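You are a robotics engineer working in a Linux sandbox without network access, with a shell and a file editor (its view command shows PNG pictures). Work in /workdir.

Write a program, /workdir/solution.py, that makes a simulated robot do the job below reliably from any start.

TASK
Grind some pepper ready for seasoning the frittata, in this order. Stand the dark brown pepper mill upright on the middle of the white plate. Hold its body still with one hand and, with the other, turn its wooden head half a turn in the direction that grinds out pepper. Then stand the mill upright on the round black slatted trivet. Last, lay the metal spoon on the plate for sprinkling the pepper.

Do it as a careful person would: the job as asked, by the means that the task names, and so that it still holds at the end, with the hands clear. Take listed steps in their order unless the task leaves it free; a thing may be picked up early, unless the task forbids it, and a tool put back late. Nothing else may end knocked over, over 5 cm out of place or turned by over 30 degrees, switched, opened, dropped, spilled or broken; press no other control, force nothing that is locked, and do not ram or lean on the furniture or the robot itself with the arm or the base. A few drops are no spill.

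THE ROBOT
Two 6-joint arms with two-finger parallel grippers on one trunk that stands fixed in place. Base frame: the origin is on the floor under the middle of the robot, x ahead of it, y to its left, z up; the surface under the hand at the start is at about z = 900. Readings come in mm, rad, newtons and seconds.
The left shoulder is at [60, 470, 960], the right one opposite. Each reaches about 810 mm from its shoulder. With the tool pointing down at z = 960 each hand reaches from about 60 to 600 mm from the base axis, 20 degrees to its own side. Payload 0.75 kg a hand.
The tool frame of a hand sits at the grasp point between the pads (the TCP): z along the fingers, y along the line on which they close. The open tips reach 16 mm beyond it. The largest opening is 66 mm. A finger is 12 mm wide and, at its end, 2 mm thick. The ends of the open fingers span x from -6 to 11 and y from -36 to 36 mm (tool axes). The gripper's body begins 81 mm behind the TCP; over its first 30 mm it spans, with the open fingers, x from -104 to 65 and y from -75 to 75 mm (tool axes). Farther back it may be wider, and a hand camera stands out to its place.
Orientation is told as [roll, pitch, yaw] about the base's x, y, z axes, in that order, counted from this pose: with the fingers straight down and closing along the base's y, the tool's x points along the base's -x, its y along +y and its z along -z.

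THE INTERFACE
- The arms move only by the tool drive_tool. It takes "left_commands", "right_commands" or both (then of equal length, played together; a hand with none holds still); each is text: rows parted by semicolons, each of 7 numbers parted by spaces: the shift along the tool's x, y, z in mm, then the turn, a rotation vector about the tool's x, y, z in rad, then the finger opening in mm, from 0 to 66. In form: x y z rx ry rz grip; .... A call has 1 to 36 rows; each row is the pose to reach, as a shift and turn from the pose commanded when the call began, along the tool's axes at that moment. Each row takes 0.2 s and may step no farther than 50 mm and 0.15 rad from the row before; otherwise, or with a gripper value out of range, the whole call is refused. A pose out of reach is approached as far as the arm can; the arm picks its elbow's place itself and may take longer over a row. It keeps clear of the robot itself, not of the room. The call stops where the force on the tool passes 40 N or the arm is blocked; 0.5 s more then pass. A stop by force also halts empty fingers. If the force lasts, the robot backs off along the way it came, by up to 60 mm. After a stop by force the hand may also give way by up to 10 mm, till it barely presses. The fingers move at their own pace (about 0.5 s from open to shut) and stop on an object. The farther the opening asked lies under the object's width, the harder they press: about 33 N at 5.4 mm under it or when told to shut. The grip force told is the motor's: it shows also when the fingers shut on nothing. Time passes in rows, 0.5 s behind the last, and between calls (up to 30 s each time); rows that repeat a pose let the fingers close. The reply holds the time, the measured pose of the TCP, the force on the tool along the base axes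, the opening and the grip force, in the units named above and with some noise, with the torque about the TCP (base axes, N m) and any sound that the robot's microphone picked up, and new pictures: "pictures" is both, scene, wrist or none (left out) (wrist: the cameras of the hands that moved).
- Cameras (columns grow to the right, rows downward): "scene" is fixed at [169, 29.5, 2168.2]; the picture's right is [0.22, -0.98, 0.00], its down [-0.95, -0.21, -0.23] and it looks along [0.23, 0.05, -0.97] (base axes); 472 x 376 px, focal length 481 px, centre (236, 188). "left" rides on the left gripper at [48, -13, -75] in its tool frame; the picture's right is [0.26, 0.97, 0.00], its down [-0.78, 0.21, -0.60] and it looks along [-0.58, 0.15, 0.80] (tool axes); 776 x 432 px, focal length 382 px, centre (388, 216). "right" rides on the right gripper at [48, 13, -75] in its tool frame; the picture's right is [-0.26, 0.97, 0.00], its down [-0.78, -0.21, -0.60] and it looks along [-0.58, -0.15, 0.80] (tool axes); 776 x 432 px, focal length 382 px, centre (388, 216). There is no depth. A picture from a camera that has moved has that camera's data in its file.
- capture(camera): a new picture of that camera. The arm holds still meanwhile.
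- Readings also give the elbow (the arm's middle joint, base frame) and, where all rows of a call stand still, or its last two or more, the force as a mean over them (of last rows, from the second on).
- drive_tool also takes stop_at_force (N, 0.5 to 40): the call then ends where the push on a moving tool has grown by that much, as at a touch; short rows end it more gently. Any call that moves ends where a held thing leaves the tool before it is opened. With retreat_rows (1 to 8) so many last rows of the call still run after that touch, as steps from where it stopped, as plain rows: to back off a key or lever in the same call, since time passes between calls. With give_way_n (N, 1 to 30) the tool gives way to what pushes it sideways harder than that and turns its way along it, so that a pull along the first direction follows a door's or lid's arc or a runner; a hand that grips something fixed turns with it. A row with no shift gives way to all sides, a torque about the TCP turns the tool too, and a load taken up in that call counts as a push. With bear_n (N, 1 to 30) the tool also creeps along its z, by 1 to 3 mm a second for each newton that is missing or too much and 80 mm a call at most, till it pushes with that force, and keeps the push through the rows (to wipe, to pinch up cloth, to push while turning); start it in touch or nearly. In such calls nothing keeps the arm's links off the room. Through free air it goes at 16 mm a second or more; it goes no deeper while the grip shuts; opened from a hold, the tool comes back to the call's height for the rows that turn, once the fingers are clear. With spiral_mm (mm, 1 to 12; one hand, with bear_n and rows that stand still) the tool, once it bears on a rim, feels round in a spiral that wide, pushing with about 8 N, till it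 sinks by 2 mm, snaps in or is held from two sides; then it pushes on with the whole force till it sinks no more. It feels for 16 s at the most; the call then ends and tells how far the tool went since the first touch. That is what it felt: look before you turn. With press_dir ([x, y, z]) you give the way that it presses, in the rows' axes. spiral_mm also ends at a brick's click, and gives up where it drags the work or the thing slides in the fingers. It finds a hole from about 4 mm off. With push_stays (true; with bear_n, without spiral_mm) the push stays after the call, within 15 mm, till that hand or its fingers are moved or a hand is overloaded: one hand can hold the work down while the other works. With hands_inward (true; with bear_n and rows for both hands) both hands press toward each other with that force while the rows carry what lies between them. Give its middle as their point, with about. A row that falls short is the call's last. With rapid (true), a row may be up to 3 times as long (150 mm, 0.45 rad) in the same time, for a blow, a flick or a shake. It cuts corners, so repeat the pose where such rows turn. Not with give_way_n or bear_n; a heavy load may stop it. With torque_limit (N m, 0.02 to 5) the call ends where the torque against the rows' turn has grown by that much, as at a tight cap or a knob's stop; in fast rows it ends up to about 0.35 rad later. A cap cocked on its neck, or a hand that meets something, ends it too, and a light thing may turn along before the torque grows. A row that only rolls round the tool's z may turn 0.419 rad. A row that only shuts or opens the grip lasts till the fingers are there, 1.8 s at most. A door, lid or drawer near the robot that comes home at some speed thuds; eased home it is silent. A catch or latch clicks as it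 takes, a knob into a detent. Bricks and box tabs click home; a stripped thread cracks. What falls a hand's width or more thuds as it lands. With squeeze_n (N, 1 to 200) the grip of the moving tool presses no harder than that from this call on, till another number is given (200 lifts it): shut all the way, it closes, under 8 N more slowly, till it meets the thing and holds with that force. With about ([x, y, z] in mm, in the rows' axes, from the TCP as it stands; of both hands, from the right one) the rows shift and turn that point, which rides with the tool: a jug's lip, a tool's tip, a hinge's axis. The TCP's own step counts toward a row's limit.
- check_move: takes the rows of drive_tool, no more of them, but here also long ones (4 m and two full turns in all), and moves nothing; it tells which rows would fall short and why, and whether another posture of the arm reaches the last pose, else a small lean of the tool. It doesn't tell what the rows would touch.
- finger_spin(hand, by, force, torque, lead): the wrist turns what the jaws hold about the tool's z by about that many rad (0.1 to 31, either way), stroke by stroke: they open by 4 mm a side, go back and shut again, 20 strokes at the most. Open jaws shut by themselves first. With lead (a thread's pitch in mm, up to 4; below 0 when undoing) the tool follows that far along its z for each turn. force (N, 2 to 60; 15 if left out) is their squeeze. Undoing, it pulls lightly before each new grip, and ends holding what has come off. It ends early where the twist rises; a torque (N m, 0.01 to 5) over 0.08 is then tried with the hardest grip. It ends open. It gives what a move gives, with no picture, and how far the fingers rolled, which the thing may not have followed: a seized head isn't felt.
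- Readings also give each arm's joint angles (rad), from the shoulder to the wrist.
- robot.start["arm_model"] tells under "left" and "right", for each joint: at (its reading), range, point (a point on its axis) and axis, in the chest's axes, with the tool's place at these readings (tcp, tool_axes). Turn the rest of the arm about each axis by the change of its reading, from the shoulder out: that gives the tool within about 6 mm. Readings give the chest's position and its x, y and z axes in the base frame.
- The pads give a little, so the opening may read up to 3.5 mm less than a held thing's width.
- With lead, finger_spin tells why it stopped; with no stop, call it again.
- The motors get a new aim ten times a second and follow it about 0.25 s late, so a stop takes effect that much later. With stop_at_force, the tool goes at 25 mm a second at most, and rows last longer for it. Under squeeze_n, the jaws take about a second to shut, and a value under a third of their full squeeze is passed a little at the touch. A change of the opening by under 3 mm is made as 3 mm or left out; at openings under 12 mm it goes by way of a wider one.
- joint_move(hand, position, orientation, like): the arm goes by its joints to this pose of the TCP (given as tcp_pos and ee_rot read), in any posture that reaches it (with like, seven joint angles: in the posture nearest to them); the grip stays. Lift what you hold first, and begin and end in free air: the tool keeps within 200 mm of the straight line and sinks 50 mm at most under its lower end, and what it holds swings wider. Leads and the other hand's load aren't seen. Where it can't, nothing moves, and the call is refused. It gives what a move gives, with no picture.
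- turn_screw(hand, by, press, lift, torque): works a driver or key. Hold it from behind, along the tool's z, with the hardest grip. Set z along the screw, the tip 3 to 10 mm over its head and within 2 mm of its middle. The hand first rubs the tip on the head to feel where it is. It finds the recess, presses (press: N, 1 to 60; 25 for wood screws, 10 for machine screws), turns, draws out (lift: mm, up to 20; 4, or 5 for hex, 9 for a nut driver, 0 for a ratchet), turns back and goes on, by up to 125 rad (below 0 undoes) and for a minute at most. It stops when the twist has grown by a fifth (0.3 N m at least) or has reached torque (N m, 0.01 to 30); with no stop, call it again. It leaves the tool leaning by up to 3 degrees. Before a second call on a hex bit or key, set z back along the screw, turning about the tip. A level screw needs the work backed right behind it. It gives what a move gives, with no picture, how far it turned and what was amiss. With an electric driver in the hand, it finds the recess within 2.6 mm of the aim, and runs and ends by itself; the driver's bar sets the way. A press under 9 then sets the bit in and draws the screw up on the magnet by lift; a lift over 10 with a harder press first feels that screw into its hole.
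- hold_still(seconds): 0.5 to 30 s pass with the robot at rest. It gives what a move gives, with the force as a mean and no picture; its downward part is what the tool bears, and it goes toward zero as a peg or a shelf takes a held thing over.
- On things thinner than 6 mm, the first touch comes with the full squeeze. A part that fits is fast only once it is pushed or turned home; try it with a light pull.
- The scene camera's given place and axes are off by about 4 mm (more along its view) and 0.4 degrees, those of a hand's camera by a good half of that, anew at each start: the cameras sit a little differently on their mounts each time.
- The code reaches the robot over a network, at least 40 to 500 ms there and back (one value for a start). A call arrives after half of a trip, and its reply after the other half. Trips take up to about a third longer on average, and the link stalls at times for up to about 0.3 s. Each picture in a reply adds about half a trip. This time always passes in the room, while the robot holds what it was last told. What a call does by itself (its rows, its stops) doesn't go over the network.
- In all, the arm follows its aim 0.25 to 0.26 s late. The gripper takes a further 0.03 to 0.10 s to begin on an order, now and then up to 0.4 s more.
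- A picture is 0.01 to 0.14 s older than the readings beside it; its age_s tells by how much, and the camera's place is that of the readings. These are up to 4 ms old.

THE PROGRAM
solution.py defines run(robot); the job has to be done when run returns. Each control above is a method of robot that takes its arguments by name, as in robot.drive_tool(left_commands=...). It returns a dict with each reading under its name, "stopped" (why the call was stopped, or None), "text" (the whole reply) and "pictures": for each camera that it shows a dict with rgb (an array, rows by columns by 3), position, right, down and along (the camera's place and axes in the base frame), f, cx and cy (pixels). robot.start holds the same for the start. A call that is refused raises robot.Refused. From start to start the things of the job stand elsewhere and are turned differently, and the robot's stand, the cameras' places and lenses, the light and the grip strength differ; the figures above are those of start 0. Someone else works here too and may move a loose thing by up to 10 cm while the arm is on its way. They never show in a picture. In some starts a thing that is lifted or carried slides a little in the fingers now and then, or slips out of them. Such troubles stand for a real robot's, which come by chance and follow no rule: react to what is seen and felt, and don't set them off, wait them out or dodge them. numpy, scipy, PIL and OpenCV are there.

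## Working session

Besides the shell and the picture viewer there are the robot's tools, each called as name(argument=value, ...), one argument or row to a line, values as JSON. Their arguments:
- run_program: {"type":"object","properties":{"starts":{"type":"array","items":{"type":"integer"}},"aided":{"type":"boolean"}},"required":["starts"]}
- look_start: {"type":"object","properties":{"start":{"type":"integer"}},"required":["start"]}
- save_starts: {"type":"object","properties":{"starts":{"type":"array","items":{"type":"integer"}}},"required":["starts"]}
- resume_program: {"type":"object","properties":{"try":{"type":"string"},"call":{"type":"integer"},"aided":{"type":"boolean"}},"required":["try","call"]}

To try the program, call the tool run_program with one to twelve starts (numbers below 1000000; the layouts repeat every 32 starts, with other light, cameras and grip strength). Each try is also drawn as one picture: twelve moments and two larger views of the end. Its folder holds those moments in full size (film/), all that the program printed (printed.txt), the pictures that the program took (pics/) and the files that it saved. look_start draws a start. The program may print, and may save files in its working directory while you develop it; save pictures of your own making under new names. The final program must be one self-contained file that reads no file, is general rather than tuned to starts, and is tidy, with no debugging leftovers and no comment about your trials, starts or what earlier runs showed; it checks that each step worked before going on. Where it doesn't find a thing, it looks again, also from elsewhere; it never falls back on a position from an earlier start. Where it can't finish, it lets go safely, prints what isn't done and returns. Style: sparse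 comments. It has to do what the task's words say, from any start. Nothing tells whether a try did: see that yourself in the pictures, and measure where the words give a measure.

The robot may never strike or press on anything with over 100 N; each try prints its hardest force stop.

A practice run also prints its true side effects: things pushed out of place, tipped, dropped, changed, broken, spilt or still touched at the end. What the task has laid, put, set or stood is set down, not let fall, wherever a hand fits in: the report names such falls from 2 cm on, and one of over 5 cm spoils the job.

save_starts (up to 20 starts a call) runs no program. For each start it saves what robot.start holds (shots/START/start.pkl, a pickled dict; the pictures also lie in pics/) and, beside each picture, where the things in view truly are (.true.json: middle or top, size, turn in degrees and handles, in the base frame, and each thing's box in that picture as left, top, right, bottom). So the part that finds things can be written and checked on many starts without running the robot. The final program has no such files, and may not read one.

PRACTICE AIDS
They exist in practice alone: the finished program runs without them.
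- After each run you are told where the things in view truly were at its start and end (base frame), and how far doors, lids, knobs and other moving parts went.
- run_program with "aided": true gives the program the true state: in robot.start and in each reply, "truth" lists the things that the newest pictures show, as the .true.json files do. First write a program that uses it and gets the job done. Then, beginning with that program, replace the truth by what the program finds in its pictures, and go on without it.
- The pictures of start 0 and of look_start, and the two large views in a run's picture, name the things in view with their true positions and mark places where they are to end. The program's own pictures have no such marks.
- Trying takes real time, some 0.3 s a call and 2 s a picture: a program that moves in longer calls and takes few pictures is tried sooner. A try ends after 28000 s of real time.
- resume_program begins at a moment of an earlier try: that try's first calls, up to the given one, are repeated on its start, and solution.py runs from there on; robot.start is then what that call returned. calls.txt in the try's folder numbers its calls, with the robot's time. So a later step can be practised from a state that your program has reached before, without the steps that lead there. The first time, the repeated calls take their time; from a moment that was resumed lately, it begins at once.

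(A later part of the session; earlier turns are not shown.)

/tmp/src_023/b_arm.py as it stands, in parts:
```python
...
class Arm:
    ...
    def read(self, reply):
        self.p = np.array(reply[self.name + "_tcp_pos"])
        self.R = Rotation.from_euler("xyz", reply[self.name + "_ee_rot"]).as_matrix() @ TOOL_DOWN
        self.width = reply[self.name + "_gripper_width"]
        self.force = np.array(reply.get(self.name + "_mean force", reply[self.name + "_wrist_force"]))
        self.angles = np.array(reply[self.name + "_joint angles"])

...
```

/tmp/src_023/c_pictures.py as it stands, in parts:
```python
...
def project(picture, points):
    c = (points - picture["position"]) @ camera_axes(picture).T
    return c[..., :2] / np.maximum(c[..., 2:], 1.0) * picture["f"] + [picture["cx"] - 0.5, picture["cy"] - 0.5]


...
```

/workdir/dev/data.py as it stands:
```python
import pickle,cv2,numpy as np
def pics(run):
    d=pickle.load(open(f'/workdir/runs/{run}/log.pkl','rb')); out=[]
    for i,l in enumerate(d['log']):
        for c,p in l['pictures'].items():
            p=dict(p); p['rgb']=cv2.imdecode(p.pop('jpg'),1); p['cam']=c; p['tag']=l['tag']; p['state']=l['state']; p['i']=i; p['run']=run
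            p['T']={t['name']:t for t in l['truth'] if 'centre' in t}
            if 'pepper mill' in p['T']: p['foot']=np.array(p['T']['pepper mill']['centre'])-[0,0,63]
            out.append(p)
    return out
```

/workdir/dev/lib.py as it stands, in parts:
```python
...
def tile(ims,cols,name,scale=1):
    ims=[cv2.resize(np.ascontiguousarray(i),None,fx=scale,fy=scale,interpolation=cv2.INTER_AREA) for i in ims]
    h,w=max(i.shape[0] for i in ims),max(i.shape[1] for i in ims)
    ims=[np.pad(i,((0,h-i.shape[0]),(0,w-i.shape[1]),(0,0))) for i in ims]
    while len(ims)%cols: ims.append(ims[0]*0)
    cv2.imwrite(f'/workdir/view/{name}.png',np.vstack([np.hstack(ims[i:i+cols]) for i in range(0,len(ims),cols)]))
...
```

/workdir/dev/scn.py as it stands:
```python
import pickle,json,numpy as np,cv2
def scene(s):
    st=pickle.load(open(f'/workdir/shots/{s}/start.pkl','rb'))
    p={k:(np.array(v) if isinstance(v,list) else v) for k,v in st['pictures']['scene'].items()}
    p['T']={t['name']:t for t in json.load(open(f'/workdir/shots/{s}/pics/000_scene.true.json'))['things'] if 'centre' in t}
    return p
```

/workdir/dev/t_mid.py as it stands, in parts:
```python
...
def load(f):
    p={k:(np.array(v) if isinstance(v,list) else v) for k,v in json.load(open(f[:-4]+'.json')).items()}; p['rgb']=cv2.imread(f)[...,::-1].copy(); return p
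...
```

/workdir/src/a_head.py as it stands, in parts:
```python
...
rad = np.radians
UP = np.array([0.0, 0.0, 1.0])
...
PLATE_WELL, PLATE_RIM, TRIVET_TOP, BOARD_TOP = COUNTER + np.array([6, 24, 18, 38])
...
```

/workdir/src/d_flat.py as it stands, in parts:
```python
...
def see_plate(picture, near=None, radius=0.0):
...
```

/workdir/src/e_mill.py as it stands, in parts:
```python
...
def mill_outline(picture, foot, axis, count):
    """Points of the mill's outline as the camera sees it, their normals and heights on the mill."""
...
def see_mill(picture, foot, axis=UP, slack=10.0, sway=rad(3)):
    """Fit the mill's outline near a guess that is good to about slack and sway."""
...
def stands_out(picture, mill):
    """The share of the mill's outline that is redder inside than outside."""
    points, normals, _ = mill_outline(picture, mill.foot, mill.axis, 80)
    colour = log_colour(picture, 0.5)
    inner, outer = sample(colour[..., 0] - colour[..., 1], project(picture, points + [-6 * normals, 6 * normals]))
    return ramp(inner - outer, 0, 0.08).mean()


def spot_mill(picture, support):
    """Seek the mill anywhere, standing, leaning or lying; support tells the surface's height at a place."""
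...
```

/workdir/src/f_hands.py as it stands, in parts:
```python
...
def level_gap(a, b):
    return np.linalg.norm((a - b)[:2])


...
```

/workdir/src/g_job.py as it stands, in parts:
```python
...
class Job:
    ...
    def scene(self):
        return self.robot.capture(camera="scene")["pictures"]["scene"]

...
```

View /workdir/view/mid.png

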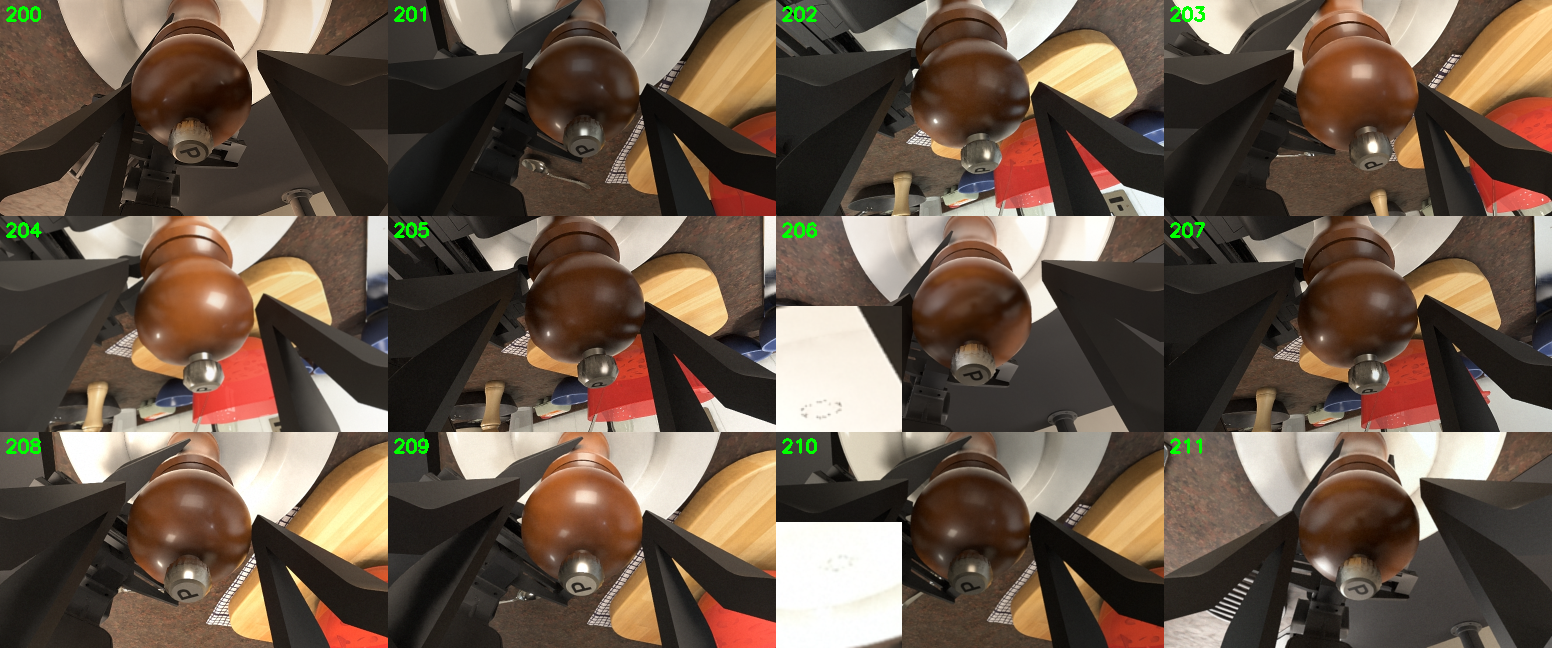

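run_program(
  starts=[212,213,214,215,216,217,218,219,220,221,222,223],
)

```text
start 212: the program ran to its end; ended at 244 s after 166 calls; force stops 0; side effects: none; picture: runs/027_start212/film.png
truly, at the start (base frame, mm): pepper mill middle [592.0, 68.0, 1001.0], turned -90.0 degrees; dinner plate middle [385.0, 50.0, 912.0], turned -90.0 degrees; pepper mill head middle [592.0, 68.0, 1090.0], turned to 0.0 degrees (shut 0.0, open 360.0); trivet top [337.0, 365.0, 918.0], turned -144.0 degrees; spoon middle [328.0, -198.0, 909.0], turned 13.0 degrees; trivet middle [337.0, 365.0, 909.0], turned -144.0 degrees; salt mill head middle [630.0, -510.0, 1052.0], turned to 0.0 degrees (shut 0.0, open 360.0); oven temperature dial middle [219.0, 530.0, 796.0], turned to 0.0 degrees (shut 0.0, open 260.0); salt mill middle [630.0, -510.0, 963.0], turned -90.0 degrees; back left burner knob middle [598.0, 308.0, 917.0], turned to 0.0 degrees (shut 0.0, open 180.0)
truly, at the end (base frame, mm): pepper mill middle [338.0, 365.0, 981.0], turned -70.0 degrees; dinner plate middle [381.0, 52.0, 912.0], turned -91.0 degrees; pepper mill head middle [338.0, 365.0, 1070.0], turned to 186.4 degrees (shut 0.0, open 360.0); trivet top [337.0, 365.0, 918.0], turned -144.0 degrees; spoon middle [359.0, 37.0, 922.0], turned 59.0 degrees; pepper mill nut middle [338.0, 365.0, 1102.0], turned to 0.0 degrees (shut 0.0, open 180.0); trivet middle [337.0, 365.0, 909.0], turned -144.0 degrees; salt mill nut middle [630.0, -510.0, 1084.0], turned to 0.0 degrees (shut 0.0, open 180.0); salt mill head middle [630.0, -510.0, 1052.0], turned to 0.0 degrees (shut 0.0, open 360.0); oven temperature dial middle [219.0, 530.0, 796.0], turned to 0.0 degrees (shut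 0.0, open 260.0); salt mill middle [630.0, -510.0, 963.0], turned -90.0 degrees; back left burner knob middle [598.0, 308.0, 917.0], turned to 0.0 degrees (shut 0.0, open 180.0)
truly, parts that move: pepper mill head turns from 0 (shut) to 360 (open) degrees: 0 at the start, -0.2 to 186.4 on the way, 186.4 at the end; salt mill head turns from 0 (shut) to 360 (open) degrees: 0 at the start, 0 to 0 on the way, 0 at the end; oven temperature dial turns from 0 (shut) to 260 (open) degrees: 0 at the start, 0 to 0 on the way, 0 at the end; back left burner knob turns from 0 (shut) to 180 (open) degrees: 0 at the start, 0 to 0 on the way, 0 at the end; pepper mill nut turns from 0 (shut) to 180 (open) degrees: 0 at the start, 0 to 0 on the way, 0 at the end; front left burner knob turns from 0 (shut) to 180 (open) degrees: 0 at the start, 0 to 0 on the way, 0 at the end; top drawer unit drawer slides from 0 (shut) to 475 (open) mm: 0 at the start, 0 to 0 on the way, 0 at the end; back middle burner knob turns from 0 (shut) to 180 (open) degrees: 0 at the start, 0 to 0 on the way, 0 at the end
Done.

start 213: the program ran to its end; ended at 229 s after 155 calls; force stops 0; side effects: none; picture: runs/027_start213/film.png
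truly, at the start (base frame, mm): pepper mill middle [592.0, 68.0, 1001.0], turned -90.0 degrees; dinner plate middle [385.0, 50.0, 912.0], turned -90.0 degrees; pepper mill head middle [592.0, 68.0, 1090.0], turned to 0.0 degrees (shut 0.0, open 360.0); trivet top [384.0, 380.0, 918.0], turned 82.0 degrees; spoon middle [441.0, -247.0, 909.0], turned 50.0 degrees; trivet middle [384.0, 380.0, 909.0], turned 82.0 degrees; salt mill head middle [630.0, -510.0, 1052.0], turned to 0.0 degrees (shut 0.0, open 360.0); salt mill middle [630.0, -510.0, 963.0], turned -90.0 degrees; back left burner knob middle [598.0, 308.0, 917.0], turned to 0.0 degrees (shut 0.0, open 180.0)
truly, at the end (base frame, mm): pepper mill middle [385.0, 379.0, 981.0], turned -71.0 degrees; dinner plate middle [385.0, 50.0, 912.0], turned -90.0 degrees; pepper mill head middle [385.0, 379.0, 1070.0], turned to 185.6 degrees (shut 0.0, open 360.0); trivet top [384.0, 380.0, 918.0], turned 82.0 degrees; spoon middle [381.0, 36.0, 921.0], turned 58.0 degrees; pepper mill nut middle [385.0, 379.0, 1102.0], turned to 0.0 degrees (shut 0.0, open 180.0); trivet middle [384.0, 380.0, 909.0], turned 82.0 degrees; salt mill nut middle [630.0, -510.0, 1084.0], turned to 0.0 degrees (shut 0.0, open 180.0); salt mill head middle [630.0, -510.0, 1052.0], turned to 0.0 degrees (shut 0.0, open 360.0); salt mill middle [630.0, -510.0, 963.0], turned -90.0 degrees; back left burner knob middle [598.0, 308.0, 917.0], turned to 0.0 degrees (shut 0.0, open 180.0)
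truly, parts that move: pepper mill head turns from 0 (shut) to 360 (open) degrees: 0 at the start, -0.5 to 185.7 on the way, 185.6 at the end; salt mill head turns from 0 (shut) to 360 (open) degrees: 0 at the start, 0 to 0 on the way, 0 at the end; back left burner knob turns from 0 (shut) to 180 (open) degrees: 0 at the start, 0 to 0 on the way, 0 at the end; front left burner knob turns from 0 (shut) to 180 (open) degrees: 0 at the start, 0 to 0 on the way, 0 at the end; top drawer unit drawer slides from 0 (shut) to 475 (open) mm: 0 at the start, 0 to 0 on the way, 0 at the end; back middle burner knob turns from 0 (shut) to 180 (open) degrees: 0 at the start, 0 to 0 on the way, 0 at the end; pepper mill nut turns from 0 (shut) to 180 (open) degrees: 0 at the start, 0 to 0 on the way, 0 at the end; salt mill nut turns from 0 (shut) to 180 (open) degrees: 0 at the start, 0 to 0 on the way, 0 at the end
Done.

start 214: the program ran to its end; ended at 525 s after 266 calls; force stops 0; side effects: none; picture: runs/027_start214/film.png
truly, at the start (base frame, mm): pepper mill middle [592.0, 68.0, 1001.0], turned -90.0 degrees; dinner plate middle [385.0, 50.0, 912.0], turned -90.0 degrees; pepper mill head middle [592.0, 68.0, 1090.0], turned to 0.0 degrees (shut 0.0, open 360.0); trivet top [315.0, 338.0, 918.0], turned 101.0 degrees; spoon middle [411.0, -210.0, 909.0], turned -137.0 degrees; trivet middle [315.0, 338.0, 909.0], turned 101.0 degrees; salt mill head middle [630.0, -510.0, 1052.0], turned to 0.0 degrees (shut 0.0, open 360.0); salt mill middle [630.0, -510.0, 963.0], turned -90.0 degrees; back left burner knob middle [598.0, 308.0, 917.0], turned to 0.0 degrees (shut 0.0, open 180.0)
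truly, at the end (base frame, mm): pepper mill middle [310.0, 335.0, 981.0], turned -82.0 degrees; dinner plate middle [385.0, 50.0, 912.0], turned -90.0 degrees; pepper mill head middle [310.0, 335.0, 1070.0], turned to 186.9 degrees (shut 0.0, open 360.0); spoon middle [383.0, -111.0, 909.0], turned -130.0 degrees; pepper mill nut middle [310.0, 335.0, 1102.0], turned to 0.0 degrees (shut 0.0, open 180.0); trivet middle [315.0, 338.0, 909.0], turned 101.0 degrees; salt mill nut middle [630.0, -510.0, 1084.0], turned to 0.0 degrees (shut 0.0, open 180.0); salt mill head middle [630.0, -510.0, 1052.0], turned to 0.0 degrees (shut 0.0, open 360.0); salt mill middle [630.0, -510.0, 963.0], turned -90.0 degrees; back left burner knob middle [598.0, 308.0, 917.0], turned to 0.0 degrees (shut 0.0, open 180.0)
truly, parts that move: pepper mill head turns from 0 (shut) to 360 (open) degrees: 0 at the start, -0.2 to 186.9 on the way, 186.9 at the end; salt mill head turns from 0 (shut) to 360 (open) degrees: 0 at the start, 0 to 0 on the way, 0 at the end; back left burner knob turns from 0 (shut) to 180 (open) degrees: 0 at the start, 0 to 0 on the way, 0 at the end; pepper mill nut turns from 0 (shut) to 180 (open) degrees: 0 at the start, 0 to 0 on the way, 0 at the end; front left burner knob turns from 0 (shut) to 180 (open) degrees: 0 at the start, 0 to 0 on the way, 0 at the end; top drawer unit drawer slides from 0 (shut) to 475 (open) mm: 0 at the start, 0 to 0 on the way, 0 at the end; back middle burner knob turns from 0 (shut) to 180 (open) degrees: 0 at the start, 0 to 0 on the way, 0 at the end; salt mill nut turns from 0 (shut) to 180 (open) degrees: 0 at the start, 0 to 0 on the way, 0 at the end
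Setback: the spoon is not where it was.
Setback: the spoon is not where it was.
Setback: the spoon is not where it was.
Setback: the spoon is not where it was.
Setback: the spoon is not where it was.
Not done: laying the spoon on the plate; checking that the mill still stands on the trivet; taking the hands away.

start 215: the program ran to its end; ended at 244 s after 147 calls; force stops 0; side effects: none; picture: runs/027_start215/film.png
truly, at the start (base frame, mm): pepper mill middle [592.0, 68.0, 1001.0], turned -90.0 degrees; dinner plate middle [385.0, 50.0, 912.0], turned -90.0 degrees; pepper mill head middle [592.0, 68.0, 1090.0], turned to 0.0 degrees (shut 0.0, open 360.0); trivet top [323.0, 330.0, 918.0], turned -2.0 degrees; spoon middle [451.0, -272.0, 909.0], turned -107.0 degrees; trivet middle [323.0, 330.0, 909.0], turned -2.0 degrees; salt mill head middle [630.0, -510.0, 1052.0], turned to 0.0 degrees (shut 0.0, open 360.0); oven temperature dial middle [219.0, 530.0, 796.0], turned to 0.0 degrees (shut 0.0, open 260.0); salt mill middle [630.0, -510.0, 963.0], turned -90.0 degrees; back left burner knob middle [598.0, 308.0, 917.0], turned to 0.0 degrees (shut 0.0, open 180.0)
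truly, at the end (base frame, mm): pepper mill middle [322.0, 331.0, 981.0], turned -81.0 degrees; dinner plate middle [385.0, 50.0, 912.0], turned -90.0 degrees; pepper mill head middle [322.0, 331.0, 1070.0], turned to 185.3 degrees (shut 0.0, open 360.0); trivet top [323.0, 330.0, 918.0], turned -2.0 degrees; spoon middle [362.0, 48.0, 921.0], turned -122.0 degrees; pepper mill nut middle [322.0, 331.0, 1102.0], turned to 0.0 degrees (shut 0.0, open 180.0); trivet middle [323.0, 330.0, 909.0], turned -2.0 degrees; salt mill nut middle [630.0, -510.0, 1084.0], turned to 0.0 degrees (shut 0.0, open 180.0); salt mill head middle [630.0, -510.0, 1052.0], turned to 0.0 degrees (shut 0.0, open 360.0); oven temperature dial middle [219.0, 530.0, 796.0], turned to 0.0 degrees (shut 0.0, open 260.0); salt mill middle [630.0, -510.0, 963.0], turned -90.0 degrees; back left burner knob middle [598.0, 308.0, 917.0], turned to 0.0 degrees (shut 0.0, open 180.0)
truly, parts that move: pepper mill head turns from 0 (shut) to 360 (open) degrees: 0 at the start, 0 to 185.3 on the way, 185.3 at the end; salt mill head turns from 0 (shut) to 360 (open) degrees: 0 at the start, 0 to 0 on the way, 0 at the end; oven temperature dial turns from 0 (shut) to 260 (open) degrees: 0 at the start, 0 to 0 on the way, 0 at the end; back left burner knob turns from 0 (shut) to 180 (open) degrees: 0 at the start, 0 to 0 on the way, 0 at the end; pepper mill nut turns from 0 (shut) to 180 (open) degrees: 0 at the start, 0 to 0 on the way, 0 at the end; front left burner knob turns from 0 (shut) to 180 (open) degrees: 0 at the start, 0 to 0 on the way, 0 at the end; top drawer unit drawer slides from 0 (shut) to 475 (open) mm: 0 at the start, 0 to 0 on the way, 0 at the end; salt mill nut turns from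 0 (shut) to 180 (open) degrees: 0 at the start, 0 to 0 on the way, 0 at the end
Done.

start 216: the program ran to its end; ended at 332 s after 175 calls; force stops 0; side effects: none; picture: runs/027_start216/film.png
truly, at the start (base frame, mm): pepper mill middle [592.0, 68.0, 1001.0], turned -90.0 degrees; dinner plate middle [385.0, 50.0, 912.0], turned -90.0 degrees; pepper mill head middle [592.0, 68.0, 1090.0], turned to 0.0 degrees (shut 0.0, open 360.0); trivet top [417.0, 355.0, 918.0], turned -62.0 degrees; spoon middle [405.0, -295.0, 909.0], turned -103.0 degrees; trivet middle [417.0, 355.0, 909.0], turned -62.0 degrees; salt mill head middle [630.0, -510.0, 1052.0], turned to 0.0 degrees (shut 0.0, open 360.0); oven temperature dial middle [219.0, 530.0, 796.0], turned to 0.0 degrees (shut 0.0, open 260.0); salt mill middle [630.0, -510.0, 963.0], turned -90.0 degrees; back left burner knob middle [598.0, 308.0, 917.0], turned to 0.0 degrees (shut 0.0, open 180.0)
truly, at the end (base frame, mm): pepper mill middle [415.0, 357.0, 981.0], turned -72.0 degrees; dinner plate middle [385.0, 50.0, 912.0], turned -90.0 degrees; pepper mill head middle [415.0, 357.0, 1070.0], turned to 185.8 degrees (shut 0.0, open 360.0); trivet top [417.0, 355.0, 918.0], turned -62.0 degrees; spoon middle [372.0, 47.0, 920.0], turned -137.0 degrees; pepper mill nut middle [415.0, 357.0, 1102.0], turned to 0.0 degrees (shut 0.0, open 180.0); trivet middle [417.0, 355.0, 909.0], turned -62.0 degrees; salt mill nut middle [630.0, -510.0, 1084.0], turned to 0.0 degrees (shut 0.0, open 180.0); salt mill head middle [630.0, -510.0, 1052.0], turned to 0.0 degrees (shut 0.0, open 360.0); oven temperature dial middle [219.0, 530.0, 796.0], turned to 0.0 degrees (shut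 0.0, open 260.0); salt mill middle [630.0, -510.0, 963.0], turned -90.0 degrees; back left burner knob middle [598.0, 308.0, 917.0], turned to 0.0 degrees (shut 0.0, open 180.0)
truly, parts that move: pepper mill head turns from 0 (shut) to 360 (open) degrees: 0 at the start, 0 to 185.9 on the way, 185.8 at the end; salt mill head turns from 0 (shut) to 360 (open) degrees: 0 at the start, 0 to 0 on the way, 0 at the end; oven temperature dial turns from 0 (shut) to 260 (open) degrees: 0 at the start, 0 to 0 on the way, 0 at the end; back left burner knob turns from 0 (shut) to 180 (open) degrees: 0 at the start, 0 to 0 on the way, 0 at the end; pepper mill nut turns from 0 (shut) to 180 (open) degrees: 0 at the start, 0 to 0 on the way, 0 at the end; front left burner knob turns from 0 (shut) to 180 (open) degrees: 0 at the start, 0 to 0 on the way, 0 at the end; top drawer unit drawer slides from 0 (shut) to 475 (open) mm: 0 at the start, 0 to 0 on the way, 0 at the end; back middle burner knob turns from 0 (shut) to 180 (open) degrees: 0 at the start, 0 to 0 on the way, 0 at the end
Setback: the fingers did not close on the spoon's handle.
Done.

start 217: the program ran to its end; ended at 266 s after 169 calls; force stops 0; side effects: none; picture: runs/027_start217/film.png
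truly, at the start (base frame, mm): pepper mill middle [592.0, 118.0, 1001.0], turned -90.0 degrees; dinner plate middle [370.0, 85.0, 912.0], turned 94.0 degrees; pepper mill head middle [592.0, 118.0, 1090.0], turned to 0.0 degrees (shut 0.0, open 360.0); trivet top [424.0, 429.0, 918.0], turned -96.0 degrees; spoon middle [418.0, -220.0, 909.0], turned 68.0 degrees; trivet middle [424.0, 429.0, 909.0], turned -96.0 degrees; salt mill nut middle [630.0, -460.0, 1084.0], turned to 0.0 degrees (shut 0.0, open 180.0); salt mill head middle [630.0, -460.0, 1052.0], turned to 0.0 degrees (shut 0.0, open 360.0); salt mill middle [630.0, -460.0, 963.0], turned -90.0 degrees; oven temperature dial middle [219.0, 580.0, 796.0], turned to 0.0 degrees (shut 0.0, open 260.0); back left burner knob middle [598.0, 358.0, 917.0], turned to 0.0 degrees (shut 0.0, open 180.0); front left burner knob middle [658.0, 358.0, 917.0], turned to 0.0 degrees (shut 0.0, open 180.0)
truly, at the end (base frame, mm): pepper mill middle [423.0, 434.0, 981.0], turned -63.0 degrees; dinner plate middle [369.0, 85.0, 912.0], turned 94.0 degrees; pepper mill head middle [423.0, 434.0, 1070.0], turned to 184.1 degrees (shut 0.0, open 360.0); trivet top [424.0, 429.0, 918.0], turned -96.0 degrees; spoon middle [358.0, 81.0, 921.0], turned 61.0 degrees; pepper mill nut middle [423.0, 434.0, 1102.0], turned to 0.0 degrees (shut 0.0, open 180.0); trivet middle [424.0, 429.0, 909.0], turned -96.0 degrees; salt mill nut middle [630.0, -460.0, 1084.0], turned to 0.0 degrees (shut 0.0, open 180.0); salt mill head middle [630.0, -460.0, 1052.0], turned to 0.0 degrees (shut 0.0, open 360.0); salt mill middle [630.0, -460.0, 963.0], turned -90.0 degrees; oven temperature dial middle [219.0, 580.0, 796.0], turned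 to 0.0 degrees (shut 0.0, open 260.0); back left burner knob middle [598.0, 358.0, 917.0], turned to 0.0 degrees (shut 0.0, open 180.0)
truly, parts that move: pepper mill head turns from 0 (shut) to 360 (open) degrees: 0 at the start, 0 to 184.1 on the way, 184.1 at the end; salt mill nut turns from 0 (shut) to 180 (open) degrees: 0 at the start, 0 to 0 on the way, 0 at the end; salt mill head turns from 0 (shut) to 360 (open) degrees: 0 at the start, 0 to 0 on the way, 0 at the end; oven temperature dial turns from 0 (shut) to 260 (open) degrees: 0 at the start, 0 to 0 on the way, 0 at the end; back left burner knob turns from 0 (shut) to 180 (open) degrees: 0 at the start, 0 to 0 on the way, 0 at the end; front left burner knob turns from 0 (shut) to 180 (open) degrees: 0 at the start, 0 to 0 on the way, 0 at the end; pepper mill nut turns from 0 (shut) to 180 (open) degrees: 0 at the start, 0 to 0 on the way, 0 at the end; top drawer unit drawer slides from 0 (shut) to 475 (open) mm: 0 at the start, 0 to 0 on the way, 0 at the end
Setback: the spoon is not where it was.
Done.

start 218: the program ran to its end; ended at 288 s after 178 calls; force stops 0; side effects: none; picture: runs/027_start218/film.png
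truly, at the start (base frame, mm): pepper mill middle [592.0, 68.0, 1001.0], turned -90.0 degrees; dinner plate middle [385.0, 50.0, 912.0], turned -90.0 degrees; pepper mill head middle [592.0, 68.0, 1090.0], turned to 0.0 degrees (shut 0.0, open 360.0); trivet top [459.0, 362.0, 918.0], turned -87.0 degrees; spoon middle [371.0, -248.0, 909.0], turned -160.0 degrees; trivet middle [459.0, 362.0, 909.0], turned -87.0 degrees; salt mill nut middle [630.0, -510.0, 1084.0], turned to 0.0 degrees (shut 0.0, open 180.0); salt mill head middle [630.0, -510.0, 1052.0], turned to 0.0 degrees (shut 0.0, open 360.0); salt mill middle [630.0, -510.0, 963.0], turned -90.0 degrees; back left burner knob middle [598.0, 308.0, 917.0], turned to 0.0 degrees (shut 0.0, open 180.0)
truly, at the end (base frame, mm): pepper mill middle [462.0, 364.0, 981.0], turned -73.0 degrees; dinner plate middle [384.0, 50.0, 912.0], turned -90.0 degrees; pepper mill head middle [462.0, 364.0, 1070.0], turned to 186.3 degrees (shut 0.0, open 360.0); trivet top [459.0, 362.0, 918.0], turned -87.0 degrees; spoon middle [375.0, 43.0, 920.0], turned -132.0 degrees; pepper mill nut middle [462.0, 364.0, 1102.0], turned to 0.0 degrees (shut 0.0, open 180.0); trivet middle [459.0, 362.0, 909.0], turned -87.0 degrees; salt mill nut middle [630.0, -510.0, 1084.0], turned to 0.0 degrees (shut 0.0, open 180.0); salt mill head middle [630.0, -510.0, 1052.0], turned to 0.0 degrees (shut 0.0, open 360.0); salt mill middle [630.0, -510.0, 963.0], turned -90.0 degrees; back left burner knob middle [598.0, 308.0, 917.0], turned to 0.0 degrees (shut 0.0, open 180.0)
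truly, parts that move: pepper mill head turns from 0 (shut) to 360 (open) degrees: 0 at the start, 0 to 186.3 on the way, 186.3 at the end; salt mill nut turns from 0 (shut) to 180 (open) degrees: 0 at the start, 0 to 0 on the way, 0 at the end; salt mill head turns from 0 (shut) to 360 (open) degrees: 0 at the start, 0 to 0 on the way, 0 at the end; back left burner knob turns from 0 (shut) to 180 (open) degrees: 0 at the start, 0 to 0 on the way, 0 at the end; pepper mill nut turns from 0 (shut) to 180 (open) degrees: 0 at the start, 0 to 0 on the way, 0 at the end; front left burner knob turns from 0 (shut) to 180 (open) degrees: 0 at the start, 0 to 0 on the way, 0 at the end; back middle burner knob turns from 0 (shut) to 180 (open) degrees: 0 at the start, 0 to 0 on the way, 0 at the end; front middle burner knob turns from 0 (shut) to 180 (open) degrees: 0 at the start, 0 to 0 on the way, 0 at the end
Setback: the fingers did not close on the spoon's handle.
Done.

start 219: the program ran to its end; ended at 287 s after 178 calls; force stops 0; side effects: none; picture: runs/027_start219/film.png
truly, at the start (base frame, mm): pepper mill middle [592.0, 68.0, 1001.0], turned -90.0 degrees; dinner plate middle [363.0, 39.0, 912.0], turned -5.0 degrees; pepper mill head middle [592.0, 68.0, 1090.0], turned to 0.0 degrees (shut 0.0, open 360.0); trivet top [348.0, 391.0, 918.0], turned 51.0 degrees; spoon middle [388.0, -230.0, 909.0], turned -73.0 degrees; trivet middle [348.0, 391.0, 909.0], turned 51.0 degrees; salt mill head middle [630.0, -510.0, 1052.0], turned to 0.0 degrees (shut 0.0, open 360.0); oven temperature dial middle [219.0, 530.0, 796.0], turned to 0.0 degrees (shut 0.0, open 260.0); salt mill middle [630.0, -510.0, 963.0], turned -90.0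 degrees; back left burner knob middle [598.0, 308.0, 917.0], turned to 0.0 degrees (shut 0.0, open 180.0)
truly, at the end (base frame, mm): pepper mill middle [348.0, 388.0, 981.0], turned -70.0 degrees; dinner plate middle [367.0, 36.0, 912.0], turned -4.0 degrees; pepper mill head middle [348.0, 388.0, 1070.0], turned to 186.3 degrees (shut 0.0, open 360.0); trivet top [348.0, 391.0, 918.0], turned 51.0 degrees; spoon middle [361.0, 23.0, 920.0], turned -125.0 degrees; pepper mill nut middle [348.0, 388.0, 1102.0], turned to 0.0 degrees (shut 0.0, open 180.0); trivet middle [348.0, 391.0, 909.0], turned 51.0 degrees; salt mill nut middle [630.0, -510.0, 1084.0], turned to 0.0 degrees (shut 0.0, open 180.0); salt mill head middle [630.0, -510.0, 1052.0], turned to 0.0 degrees (shut 0.0, open 360.0); oven temperature dial middle [219.0, 530.0, 796.0], turned to 0.0 degrees (shut 0.0, open 260.0); salt mill middle [630.0, -510.0, 963.0], turned -90.0 degrees; back left burner knob middle [598.0, 308.0, 917.0], turned to 0.0 degrees (shut 0.0, open 180.0)
truly, parts that move: pepper mill head turns from 0 (shut) to 360 (open) degrees: 0 at the start, 0 to 186.3 on the way, 186.3 at the end; salt mill head turns from 0 (shut) to 360 (open) degrees: 0 at the start, 0 to 0 on the way, 0 at the end; oven temperature dial turns from 0 (shut) to 260 (open) degrees: 0 at the start, 0 to 0 on the way, 0 at the end; back left burner knob turns from 0 (shut) to 180 (open) degrees: 0 at the start, 0 to 0 on the way, 0 at the end; pepper mill nut turns from 0 (shut) to 180 (open) degrees: 0 at the start, 0 to 0 on the way, 0 at the end; front left burner knob turns from 0 (shut) to 180 (open) degrees: 0 at the start, 0 to 0 on the way, 0 at the end; top drawer unit drawer slides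 from 0 (shut) to 475 (open) mm: 0 at the start, 0 to 0 on the way, 0 at the end; salt mill nut turns from 0 (shut) to 180 (open) degrees: 0 at the start, 0 to 0 on the way, 0 at the end
Setback: the fingers did not close on the spoon's handle.
Done.

start 220: the program ran to its end; ended at 1578 s after 880 calls; force stops 0; side effects: none; picture: runs/027_start220/film.png
truly, at the start (base frame, mm): pepper mill middle [592.0, 68.0, 1001.0], turned -90.0 degrees; dinner plate middle [385.0, 50.0, 912.0], turned -90.0 degrees; pepper mill head middle [592.0, 68.0, 1090.0], turned to 0.0 degrees (shut 0.0, open 360.0); trivet top [365.0, 342.0, 918.0], turned 96.0 degrees; spoon middle [305.0, -239.0, 909.0], turned -145.0 degrees; trivet middle [365.0, 342.0, 909.0], turned 96.0 degrees; salt mill head middle [630.0, -510.0, 1052.0], turned to 0.0 degrees (shut 0.0, open 360.0); oven temperature dial middle [219.0, 530.0, 796.0], turned to 0.0 degrees (shut 0.0, open 260.0); salt mill middle [630.0, -510.0, 963.0], turned -90.0 degrees; back left burner knob middle [598.0, 308.0, 917.0], turned to 0.0 degrees (shut 0.0, open 180.0)
truly, at the end (base frame, mm): pepper mill middle [386.0, 49.0, 969.0], turned -103.0 degrees; dinner plate middle [385.0, 50.0, 912.0], turned -90.0 degrees; pepper mill head middle [386.0, 49.0, 1058.0], turned to 0.0 degrees (shut 0.0, open 360.0); trivet top [365.0, 342.0, 918.0], turned 96.0 degrees; spoon middle [305.0, -239.0, 909.0], turned -145.0 degrees; trivet middle [365.0, 342.0, 909.0], turned 96.0 degrees; salt mill nut middle [630.0, -510.0, 1084.0], turned to 0.0 degrees (shut 0.0, open 180.0); salt mill head middle [630.0, -510.0, 1052.0], turned to 0.0 degrees (shut 0.0, open 360.0); salt mill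 middle [630.0, -510.0, 963.0], turned -90.0 degrees; oven temperature dial middle [219.0, 530.0, 796.0], turned to 0.0 degrees (shut 0.0, open 260.0); back left burner knob middle [598.0, 308.0, 917.0], turned to 0.0 degrees (shut 0.0, open 180.0); pepper mill nut middle [386.0, 49.0, 1090.0], turned to 0.0 degrees (shut 0.0, open 180.0)
truly, parts that move: pepper mill head turns from 0 (shut) to 360 (open) degrees: 0 at the start, 0 to 0 on the way, 0 at the end; salt mill head turns from 0 (shut) to 360 (open) degrees: 0 at the start, 0 to 0 on the way, 0 at the end; oven temperature dial turns from 0 (shut) to 260 (open) degrees: 0 at the start, 0 to 0 on the way, 0 at the end; back left burner knob turns from 0 (shut) to 180 (open) degrees: 0 at the start, 0 to 0 on the way, 0 at the end; pepper mill nut turns from 0 (shut) to 180 (open) degrees: 0 at the start, 0 to 0 on the way, 0 at the end; front left burner knob turns from 0 (shut) to 180 (open) degrees: 0 at the start, 0 to 0 on the way, 0 at the end; top drawer unit drawer slides from 0 (shut) to 475 (open) mm: 0 at the start, 0 to 0 on the way, 0 at the end; salt mill nut turns from 0 (shut) to 180 (open) degrees: 0 at the start, 0 to 0 on the way, 0 at the end
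Setback: the mill would not stand on the plate.
Setback: the mill would not stand on the plate.
Setback: the mill would not stand on the plate.
Setback: the mill would not stand on the plate.
Setback: the mill would not stand on the plate.
Not done: grinding pepper over the plate; standing the mill on the trivet; laying the spoon on the plate; checking that the mill still stands on the trivet; taking the hands away.

start 221: the program ran to its end; ended at 282 s after 164 calls; force stops 0; side effects: none; picture: runs/027_start221/film.png
truly, at the start (base frame, mm): pepper mill middle [592.0, 68.0, 1001.0], turned -90.0 degrees; dinner plate middle [385.0, 50.0, 912.0], turned -90.0 degrees; pepper mill head middle [592.0, 68.0, 1090.0], turned to 0.0 degrees (shut 0.0, open 360.0); trivet top [333.0, 311.0, 918.0], turned 5.0 degrees; spoon middle [361.0, -241.0, 909.0], turned -115.0 degrees; trivet middle [333.0, 311.0, 909.0], turned 5.0 degrees; salt mill nut middle [630.0, -510.0, 1084.0], turned to 0.0 degrees (shut 0.0, open 180.0); salt mill head middle [630.0, -510.0, 1052.0], turned to 0.0 degrees (shut 0.0, open 360.0); oven temperature dial middle [219.0, 530.0, 796.0], turned to 0.0 degrees (shut 0.0, open 260.0); salt mill middle [630.0, -510.0, 963.0], turned -90.0 degrees; back left burner knob middle [598.0, 308.0, 917.0], turned to 0.0 degrees (shut 0.0, open 180.0)
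truly, at the end (base frame, mm): pepper mill middle [335.0, 314.0, 981.0], turned -86.0 degrees; dinner plate middle [384.0, 51.0, 912.0], turned -90.0 degrees; pepper mill head middle [335.0, 314.0, 1070.0], turned to 186.7 degrees (shut 0.0, open 360.0); trivet top [333.0, 311.0, 918.0], turned 5.0 degrees; spoon middle [370.0, 59.0, 924.0], turned -128.0 degrees; pepper mill nut middle [335.0, 314.0, 1102.0], turned to 0.0 degrees (shut 0.0, open 180.0); trivet middle [333.0, 311.0, 909.0], turned 5.0 degrees; salt mill nut middle [630.0, -510.0, 1084.0], turned to 0.0 degrees (shut 0.0, open 180.0); salt mill head middle [630.0, -510.0, 1052.0], turned to 0.0 degrees (shut 0.0, open 360.0); oven temperature dial middle [219.0, 530.0, 796.0], turned to 0.0 degrees (shut 0.0, open 260.0); salt mill middle [630.0, -510.0, 963.0], turned -90.0 degrees; back left burner knob middle [598.0, 308.0, 917.0], turned to 0.0 degrees (shut 0.0, open 180.0)
truly, parts that move: pepper mill head turns from 0 (shut) to 360 (open) degrees: 0 at the start, -0.1 to 186.7 on the way, 186.7 at the end; salt mill nut turns from 0 (shut) to 180 (open) degrees: 0 at the start, 0 to 0 on the way, 0 at the end; salt mill head turns from 0 (shut) to 360 (open) degrees: 0 at the start, 0 to 0 on the way, 0 at the end; oven temperature dial turns from 0 (shut) to 260 (open) degrees: 0 at the start, 0 to 0 on the way, 0 at the end; back left burner knob turns from 0 (shut) to 180 (open) degrees: 0 at the start, 0 to 0 on the way, 0 at the end; pepper mill nut turns from 0 (shut) to 180 (open) degrees: 0 at the start, 0 to 0 on the way, 0 at the end; front left burner knob turns from 0 (shut) to 180 (open) degrees: 0 at the start, 0 to 0 on the way, 0 at the end; top drawer unit drawer slides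 from 0 (shut) to 475 (open) mm: 0 at the start, 0 to 0 on the way, 0 at the end
Done.

start 222: the program ran to its end; ended at 240 s after 161 calls; force stops 0; side effects: none; picture: runs/027_start222/film.png
truly, at the start (base frame, mm): pepper mill middle [592.0, 68.0, 1001.0], turned -90.0 degrees; dinner plate middle [356.0, 40.0, 912.0], turned -178.0 degrees; pepper mill head middle [592.0, 68.0, 1090.0], turned to 0.0 degrees (shut 0.0, open 360.0); trivet top [395.0, 358.0, 918.0], turned 78.0 degrees; spoon middle [297.0, -220.0, 909.0], turned -145.0 degrees; trivet middle [395.0, 358.0, 909.0], turned 78.0 degrees; salt mill head middle [630.0, -510.0, 1052.0], turned to 0.0 degrees (shut 0.0, open 360.0); oven temperature dial middle [219.0, 530.0, 796.0], turned to 0.0 degrees (shut 0.0, open 260.0); salt mill middle [630.0, -510.0, 963.0], turned -90.0 degrees; back left burner knob middle [598.0, 308.0, 917.0], turned to 0.0 degrees (shut 0.0, open 180.0)
truly, at the end (base frame, mm): pepper mill middle [395.0, 360.0, 981.0], turned -64.0 degrees; dinner plate middle [355.0, 41.0, 912.0], turned -178.0 degrees; pepper mill head middle [395.0, 360.0, 1070.0], turned to 183.6 degrees (shut 0.0, open 360.0); trivet top [395.0, 358.0, 918.0], turned 78.0 degrees; spoon middle [353.0, 29.0, 921.0], turned -107.0 degrees; pepper mill nut middle [395.0, 360.0, 1102.0], turned to 0.0 degrees (shut 0.0, open 180.0); trivet middle [395.0, 358.0, 909.0], turned 78.0 degrees; salt mill nut middle [630.0, -510.0, 1084.0], turned to 0.0 degrees (shut 0.0, open 180.0); salt mill head middle [630.0, -510.0, 1052.0], turned to 0.0 degrees (shut 0.0, open 360.0); oven temperature dial middle [219.0, 530.0, 796.0], turned to 0.0 degrees (shut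 0.0, open 260.0); salt mill middle [630.0, -510.0, 963.0], turned -90.0 degrees; back left burner knob middle [598.0, 308.0, 917.0], turned to 0.0 degrees (shut 0.0, open 180.0)
truly, parts that move: pepper mill head turns from 0 (shut) to 360 (open) degrees: 0 at the start, 0 to 183.6 on the way, 183.6 at the end; salt mill head turns from 0 (shut) to 360 (open) degrees: 0 at the start, 0 to 0 on the way, 0 at the end; oven temperature dial turns from 0 (shut) to 260 (open) degrees: 0 at the start, 0 to 0 on the way, 0 at the end; back left burner knob turns from 0 (shut) to 180 (open) degrees: 0 at the start, 0 to 0 on the way, 0 at the end; pepper mill nut turns from 0 (shut) to 180 (open) degrees: 0 at the start, 0 to 0 on the way, 0 at the end; front left burner knob turns from 0 (shut) to 180 (open) degrees: 0 at the start, 0 to 0 on the way, 0 at the end; top drawer unit drawer slides from 0 (shut) to 475 (open) mm: 0 at the start, 0 to 0 on the way, 0 at the end; salt mill nut turns from 0 (shut) to 180 (open) degrees: 0 at the start, 0 to 0 on the way, 0 at the end
Done.

start 223: the program ran to its end; ended at 274 s after 155 calls; force stops 0; side effects: none; picture: runs/027_start223/film.png
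truly, at the start (base frame, mm): pepper mill middle [592.0, 168.0, 1001.0], turned -90.0 degrees; dinner plate middle [385.0, 150.0, 912.0], turned -90.0 degrees; pepper mill head middle [592.0, 168.0, 1090.0], turned to 0.0 degrees (shut 0.0, open 360.0); trivet top [345.0, 413.0, 918.0], turned 165.0 degrees; spoon middle [439.0, -106.0, 909.0], turned -80.0 degrees; trivet middle [345.0, 413.0, 909.0], turned 165.0 degrees; salt mill nut middle [630.0, -410.0, 1084.0], turned to 0.0 degrees (shut 0.0, open 180.0); salt mill head middle [630.0, -410.0, 1052.0], turned to 0.0 degrees (shut 0.0, open 360.0); back left burner knob middle [598.0, 408.0, 917.0], turned to 0.0 degrees (shut 0.0, open 180.0); salt mill middle [630.0, -410.0, 963.0], turned -90.0 degrees; oven temperature dial middle [219.0, 630.0, 796.0], turned to 0.0 degrees (shut 0.0, open 260.0); pepper mill nut middle [592.0, 168.0, 1122.0], turned to 0.0 degrees (shut 0.0, open 180.0); front left burner knob middle [658.0, 408.0, 917.0], turned to 0.0 degrees (shut 0.0, open 180.0)
truly, at the end (base frame, mm): pepper mill middle [345.0, 412.0, 981.0], turned -72.0 degrees; dinner plate middle [387.0, 148.0, 912.0], turned -89.0 degrees; pepper mill head middle [345.0, 412.0, 1070.0], turned to 186.1 degrees (shut 0.0, open 360.0); trivet top [345.0, 413.0, 918.0], turned 164.0 degrees; spoon middle [377.0, 131.0, 921.0], turned -117.0 degrees; pepper mill nut middle [345.0, 412.0, 1102.0], turned to 0.0 degrees (shut 0.0, open 180.0); trivet middle [345.0, 413.0, 909.0], turned 164.0 degrees; salt mill nut middle [630.0, -410.0, 1084.0], turned to 0.0 degrees (shut 0.0, open 180.0); salt mill head middle [630.0, -410.0, 1052.0], turned to 0.0 degrees (shut 0.0, open 360.0); back left burner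 knob middle [598.0, 408.0, 917.0], turned to 0.0 degrees (shut 0.0, open 180.0); salt mill middle [630.0, -410.0, 963.0], turned -90.0 degrees; oven temperature dial middle [219.0, 630.0, 796.0], turned to 0.0 degrees (shut 0.0, open 260.0)
truly, parts that move: pepper mill head turns from 0 (shut) to 360 (open) degrees: 0 at the start, 0 to 186.1 on the way, 186.1 at the end; salt mill nut turns from 0 (shut) to 180 (open) degrees: 0 at the start, 0 to 0 on the way, 0 at the end; salt mill head turns from 0 (shut) to 360 (open) degrees: 0 at the start, 0 to 0 on the way, 0 at the end; back left burner knob turns from 0 (shut) to 180 (open) degrees: 0 at the start, 0 to 0 on the way, 0 at the end; oven temperature dial turns from 0 (shut) to 260 (open) degrees: 0 at the start, 0 to 0 on the way, 0 at the end; pepper mill nut turns from 0 (shut) to 180 (open) degrees: 0 at the start, 0 to 0 on the way, 0 at the end; front left burner knob turns from 0 (shut) to 180 (open) degrees: 0 at the start, 0 to 0 on the way, 0 at the end; top drawer unit drawer slides from 0 (shut) to 475 (open) mm: 0 at the start, 0 to 0 on the way, 0 at the end
Done.
```

```bash
cd /workdir && sed -n 14,36p runs/026_start210/calls.txt | cut -c1-150; python3 dev/t_mid.py 027
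```

```text
14 24.1 s drive_tool
15 24.5 s capture
16 28.2 s drive_tool
17 28.6 s capture
18 29.2 s capture
19 31.7 s drive_tool
20 33.2 s drive_tool
21 34.7 s drive_tool
22 36.0 s drive_tool
23 37.9 s drive_tool
24 40.2 s drive_tool
25 42.5 s drive_tool
26 44.6 s drive_tool
27 45.0 s capture
28 45.7 s capture
29 49.1 s drive_tool
30 49.5 s capture
31 52.8 s drive_tool
32 53.2 s capture
33 55.8 s drive_tool
34 56.2 s capture
35 58.7 s drive_tool
36 60.0 s drive_toolmultiprocessing.pool.RemoteTraceback: 
"""
Traceback (most recent call last):
  File "/workdir/dev/t_mid.py", line 14, in one
    hold=[f for f in F if 'scene' not in f and int(os.path.basename(f)[:3])<int(os.path.basename(last)[:3])][-1]
                                                                                ~~~~~~~~~~~~~~~~^^^^^^
TypeError: expected str, bytes or os.PathLike object, not NoneType
"""

The above exception was the direct cause of the following exception:

Traceback (most recent call last):
  File "/workdir/dev/t_mid.py", line 26, in <module>
    R=mp.Pool(2).map(one,sorted(glob.glob(f'/workdir/runs/{sys.argv[1]}_*')))
TypeError: expected str, bytes or os.PathLike object, not NoneType
```

```bash
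cd /workdir && cat >> dev/lib.py <<'E'
import json,os
def loadf(f):
    p={k:(np.array(v) if isinstance(v,list) else v) for k,v in json.load(open(f[:-4]+'.json')).items()}; p['rgb']=cv2.imread(f)[...,::-1].copy(); return p
def crop(im,p,at,r=60,z=4):
    x,y=project(p,at).astype(int); im=np.pad(im,((r,r),(r,r),(0,0))); return cv2.resize(im[y:y+2*r,x:x+2*r],None,fx=z,fy=z,interpolation=cv2.INTER_CUBIC)
E
cat > /tmp/v.py <<'E'
exec(open('/workdir/dev/lib.py').read())
F=sorted(glob.glob('/workdir/runs/027_start220/pics/*scene.png'),key=lambda f:int(os.path.basename(f).split('_')[0])); ims=[]
print(loadf(F[0])['position'])
for f in F[1:9]:
    p=loadf(f); pl=see_plate(p)
    m=spot_mill(p,lambda q: PLATE_WELL if level_gap(q,pl.place)<130 else BOARD_TOP)
    m2=see_mill(p,np.r_[pl.place[:2],PLATE_WELL],UP,np.array([12,12,3]),rad(.5))
    print(f[-14:],pl.place,round(pl.score,2),m,'\n    ',m2,stands_out(p,m2))
    im=crop(p['rgb'][...,::-1],p,pl.place,50,4)
    x,y=project(p,pl.place).astype(int)
    for mm,col in ((m,(0,255,0)),(m2,(255,0,0))):
        for q in project(p,mill_outline(p,mm.foot,mm.axis,200)[0]): cv2.circle(im,tuple(np.round((q-[x-50,y-50]+.5)*4).astype(int).tolist()),1,col,-1)
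    ims.append(im)
tile(ims,4,'a')
E
python3 /tmp/v.py
```

```text
[ 218.5 -299.7 2067.3]
/003_scene.png [382.4  33.4 924. ] 0.93 Mill(foot=array([587.2,  51.8, 939.3]), axis=array([-0.,  0.,  1.]), score=0.5135005116462708) 
     Mill(foot=array([383.1,  33.5, 906. ]), axis=array([0., 0., 1.]), score=0.0) 0.071911946
/022_scene.png [382.1  33.9 924. ] 0.78 Mill(foot=array([ 604.8, -265. ,  937.7]), axis=array([ 0., -0.,  1.]), score=0.1599169224500656) 
     Mill(foot=array([395. ,  48. , 906.6]), axis=array([0., 0., 1.]), score=0.8733704741873881) 0.9544402
/038_scene.png [382.4  33.4 924. ] 0.94 Mill(foot=array([ 608.9, -265.4,  937.8]), axis=array([0., 0., 1.]), score=0.1344756931066513) 
     Mill(foot=array([382.9,  31.2, 905. ]), axis=array([-0., -0.,  1.]), score=0.8102625004089195) 1.0
/048_scene.png [382.3  33.3 924. ] 0.93 Mill(foot=array([ 611. , -265.9,  937.8]), axis=array([-0.,  0.,  1.]), score=0.1429949849843979) 
     Mill(foot=array([382.8,  31. , 904.9]), axis=array([-0., -0.,  1.]), score=0.8133478030968972) 1.0
/077_scene.png [382.6  33.1 924. ] 0.77 Mill(foot=array([ 610.5, -266. ,  937.8]), axis=array([-0.,  0.,  1.]), score=0.14979815483093262) 
     Mill(foot=array([358.3,  34. , 906.1]), axis=array([-0.,  0.,  1.]), score=0.8886852785258165) 0.9734608
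/080_scene.png [382.1  33.7 924. ] 0.81 Mill(foot=array([ 610.6, -265.8,  937.9]), axis=array([-0.,  0.,  1.]), score=0.13935498893260956) 
     Mill(foot=array([387.2,  42.2, 906.5]), axis=array([0., 0., 1.]), score=0.8648025551263041) 0.94685495
/094_scene.png [382.3  33.4 924. ] 0.94 Mill(foot=array([ 629.8, -261.8,  939.4]), axis=array([0., 0., 1.]), score=0.17312224209308624) 
     Mill(foot=array([385.8,  39.2, 905.1]), axis=array([-0., -0.,  1.]), score=0.8002207326350848) 0.99743307
/103_scene.png [382.4  33.3 924. ] 0.93 Mill(foot=array([ 610.9, -266.2,  937.8]), axis=array([-0.,  0.,  1.]), score=0.15656214952468872) 
     Mill(foot=array([385.8,  39.2, 905. ]), axis=array([-0., -0.,  1.]), score=0.8123752542159207) 1.0
```

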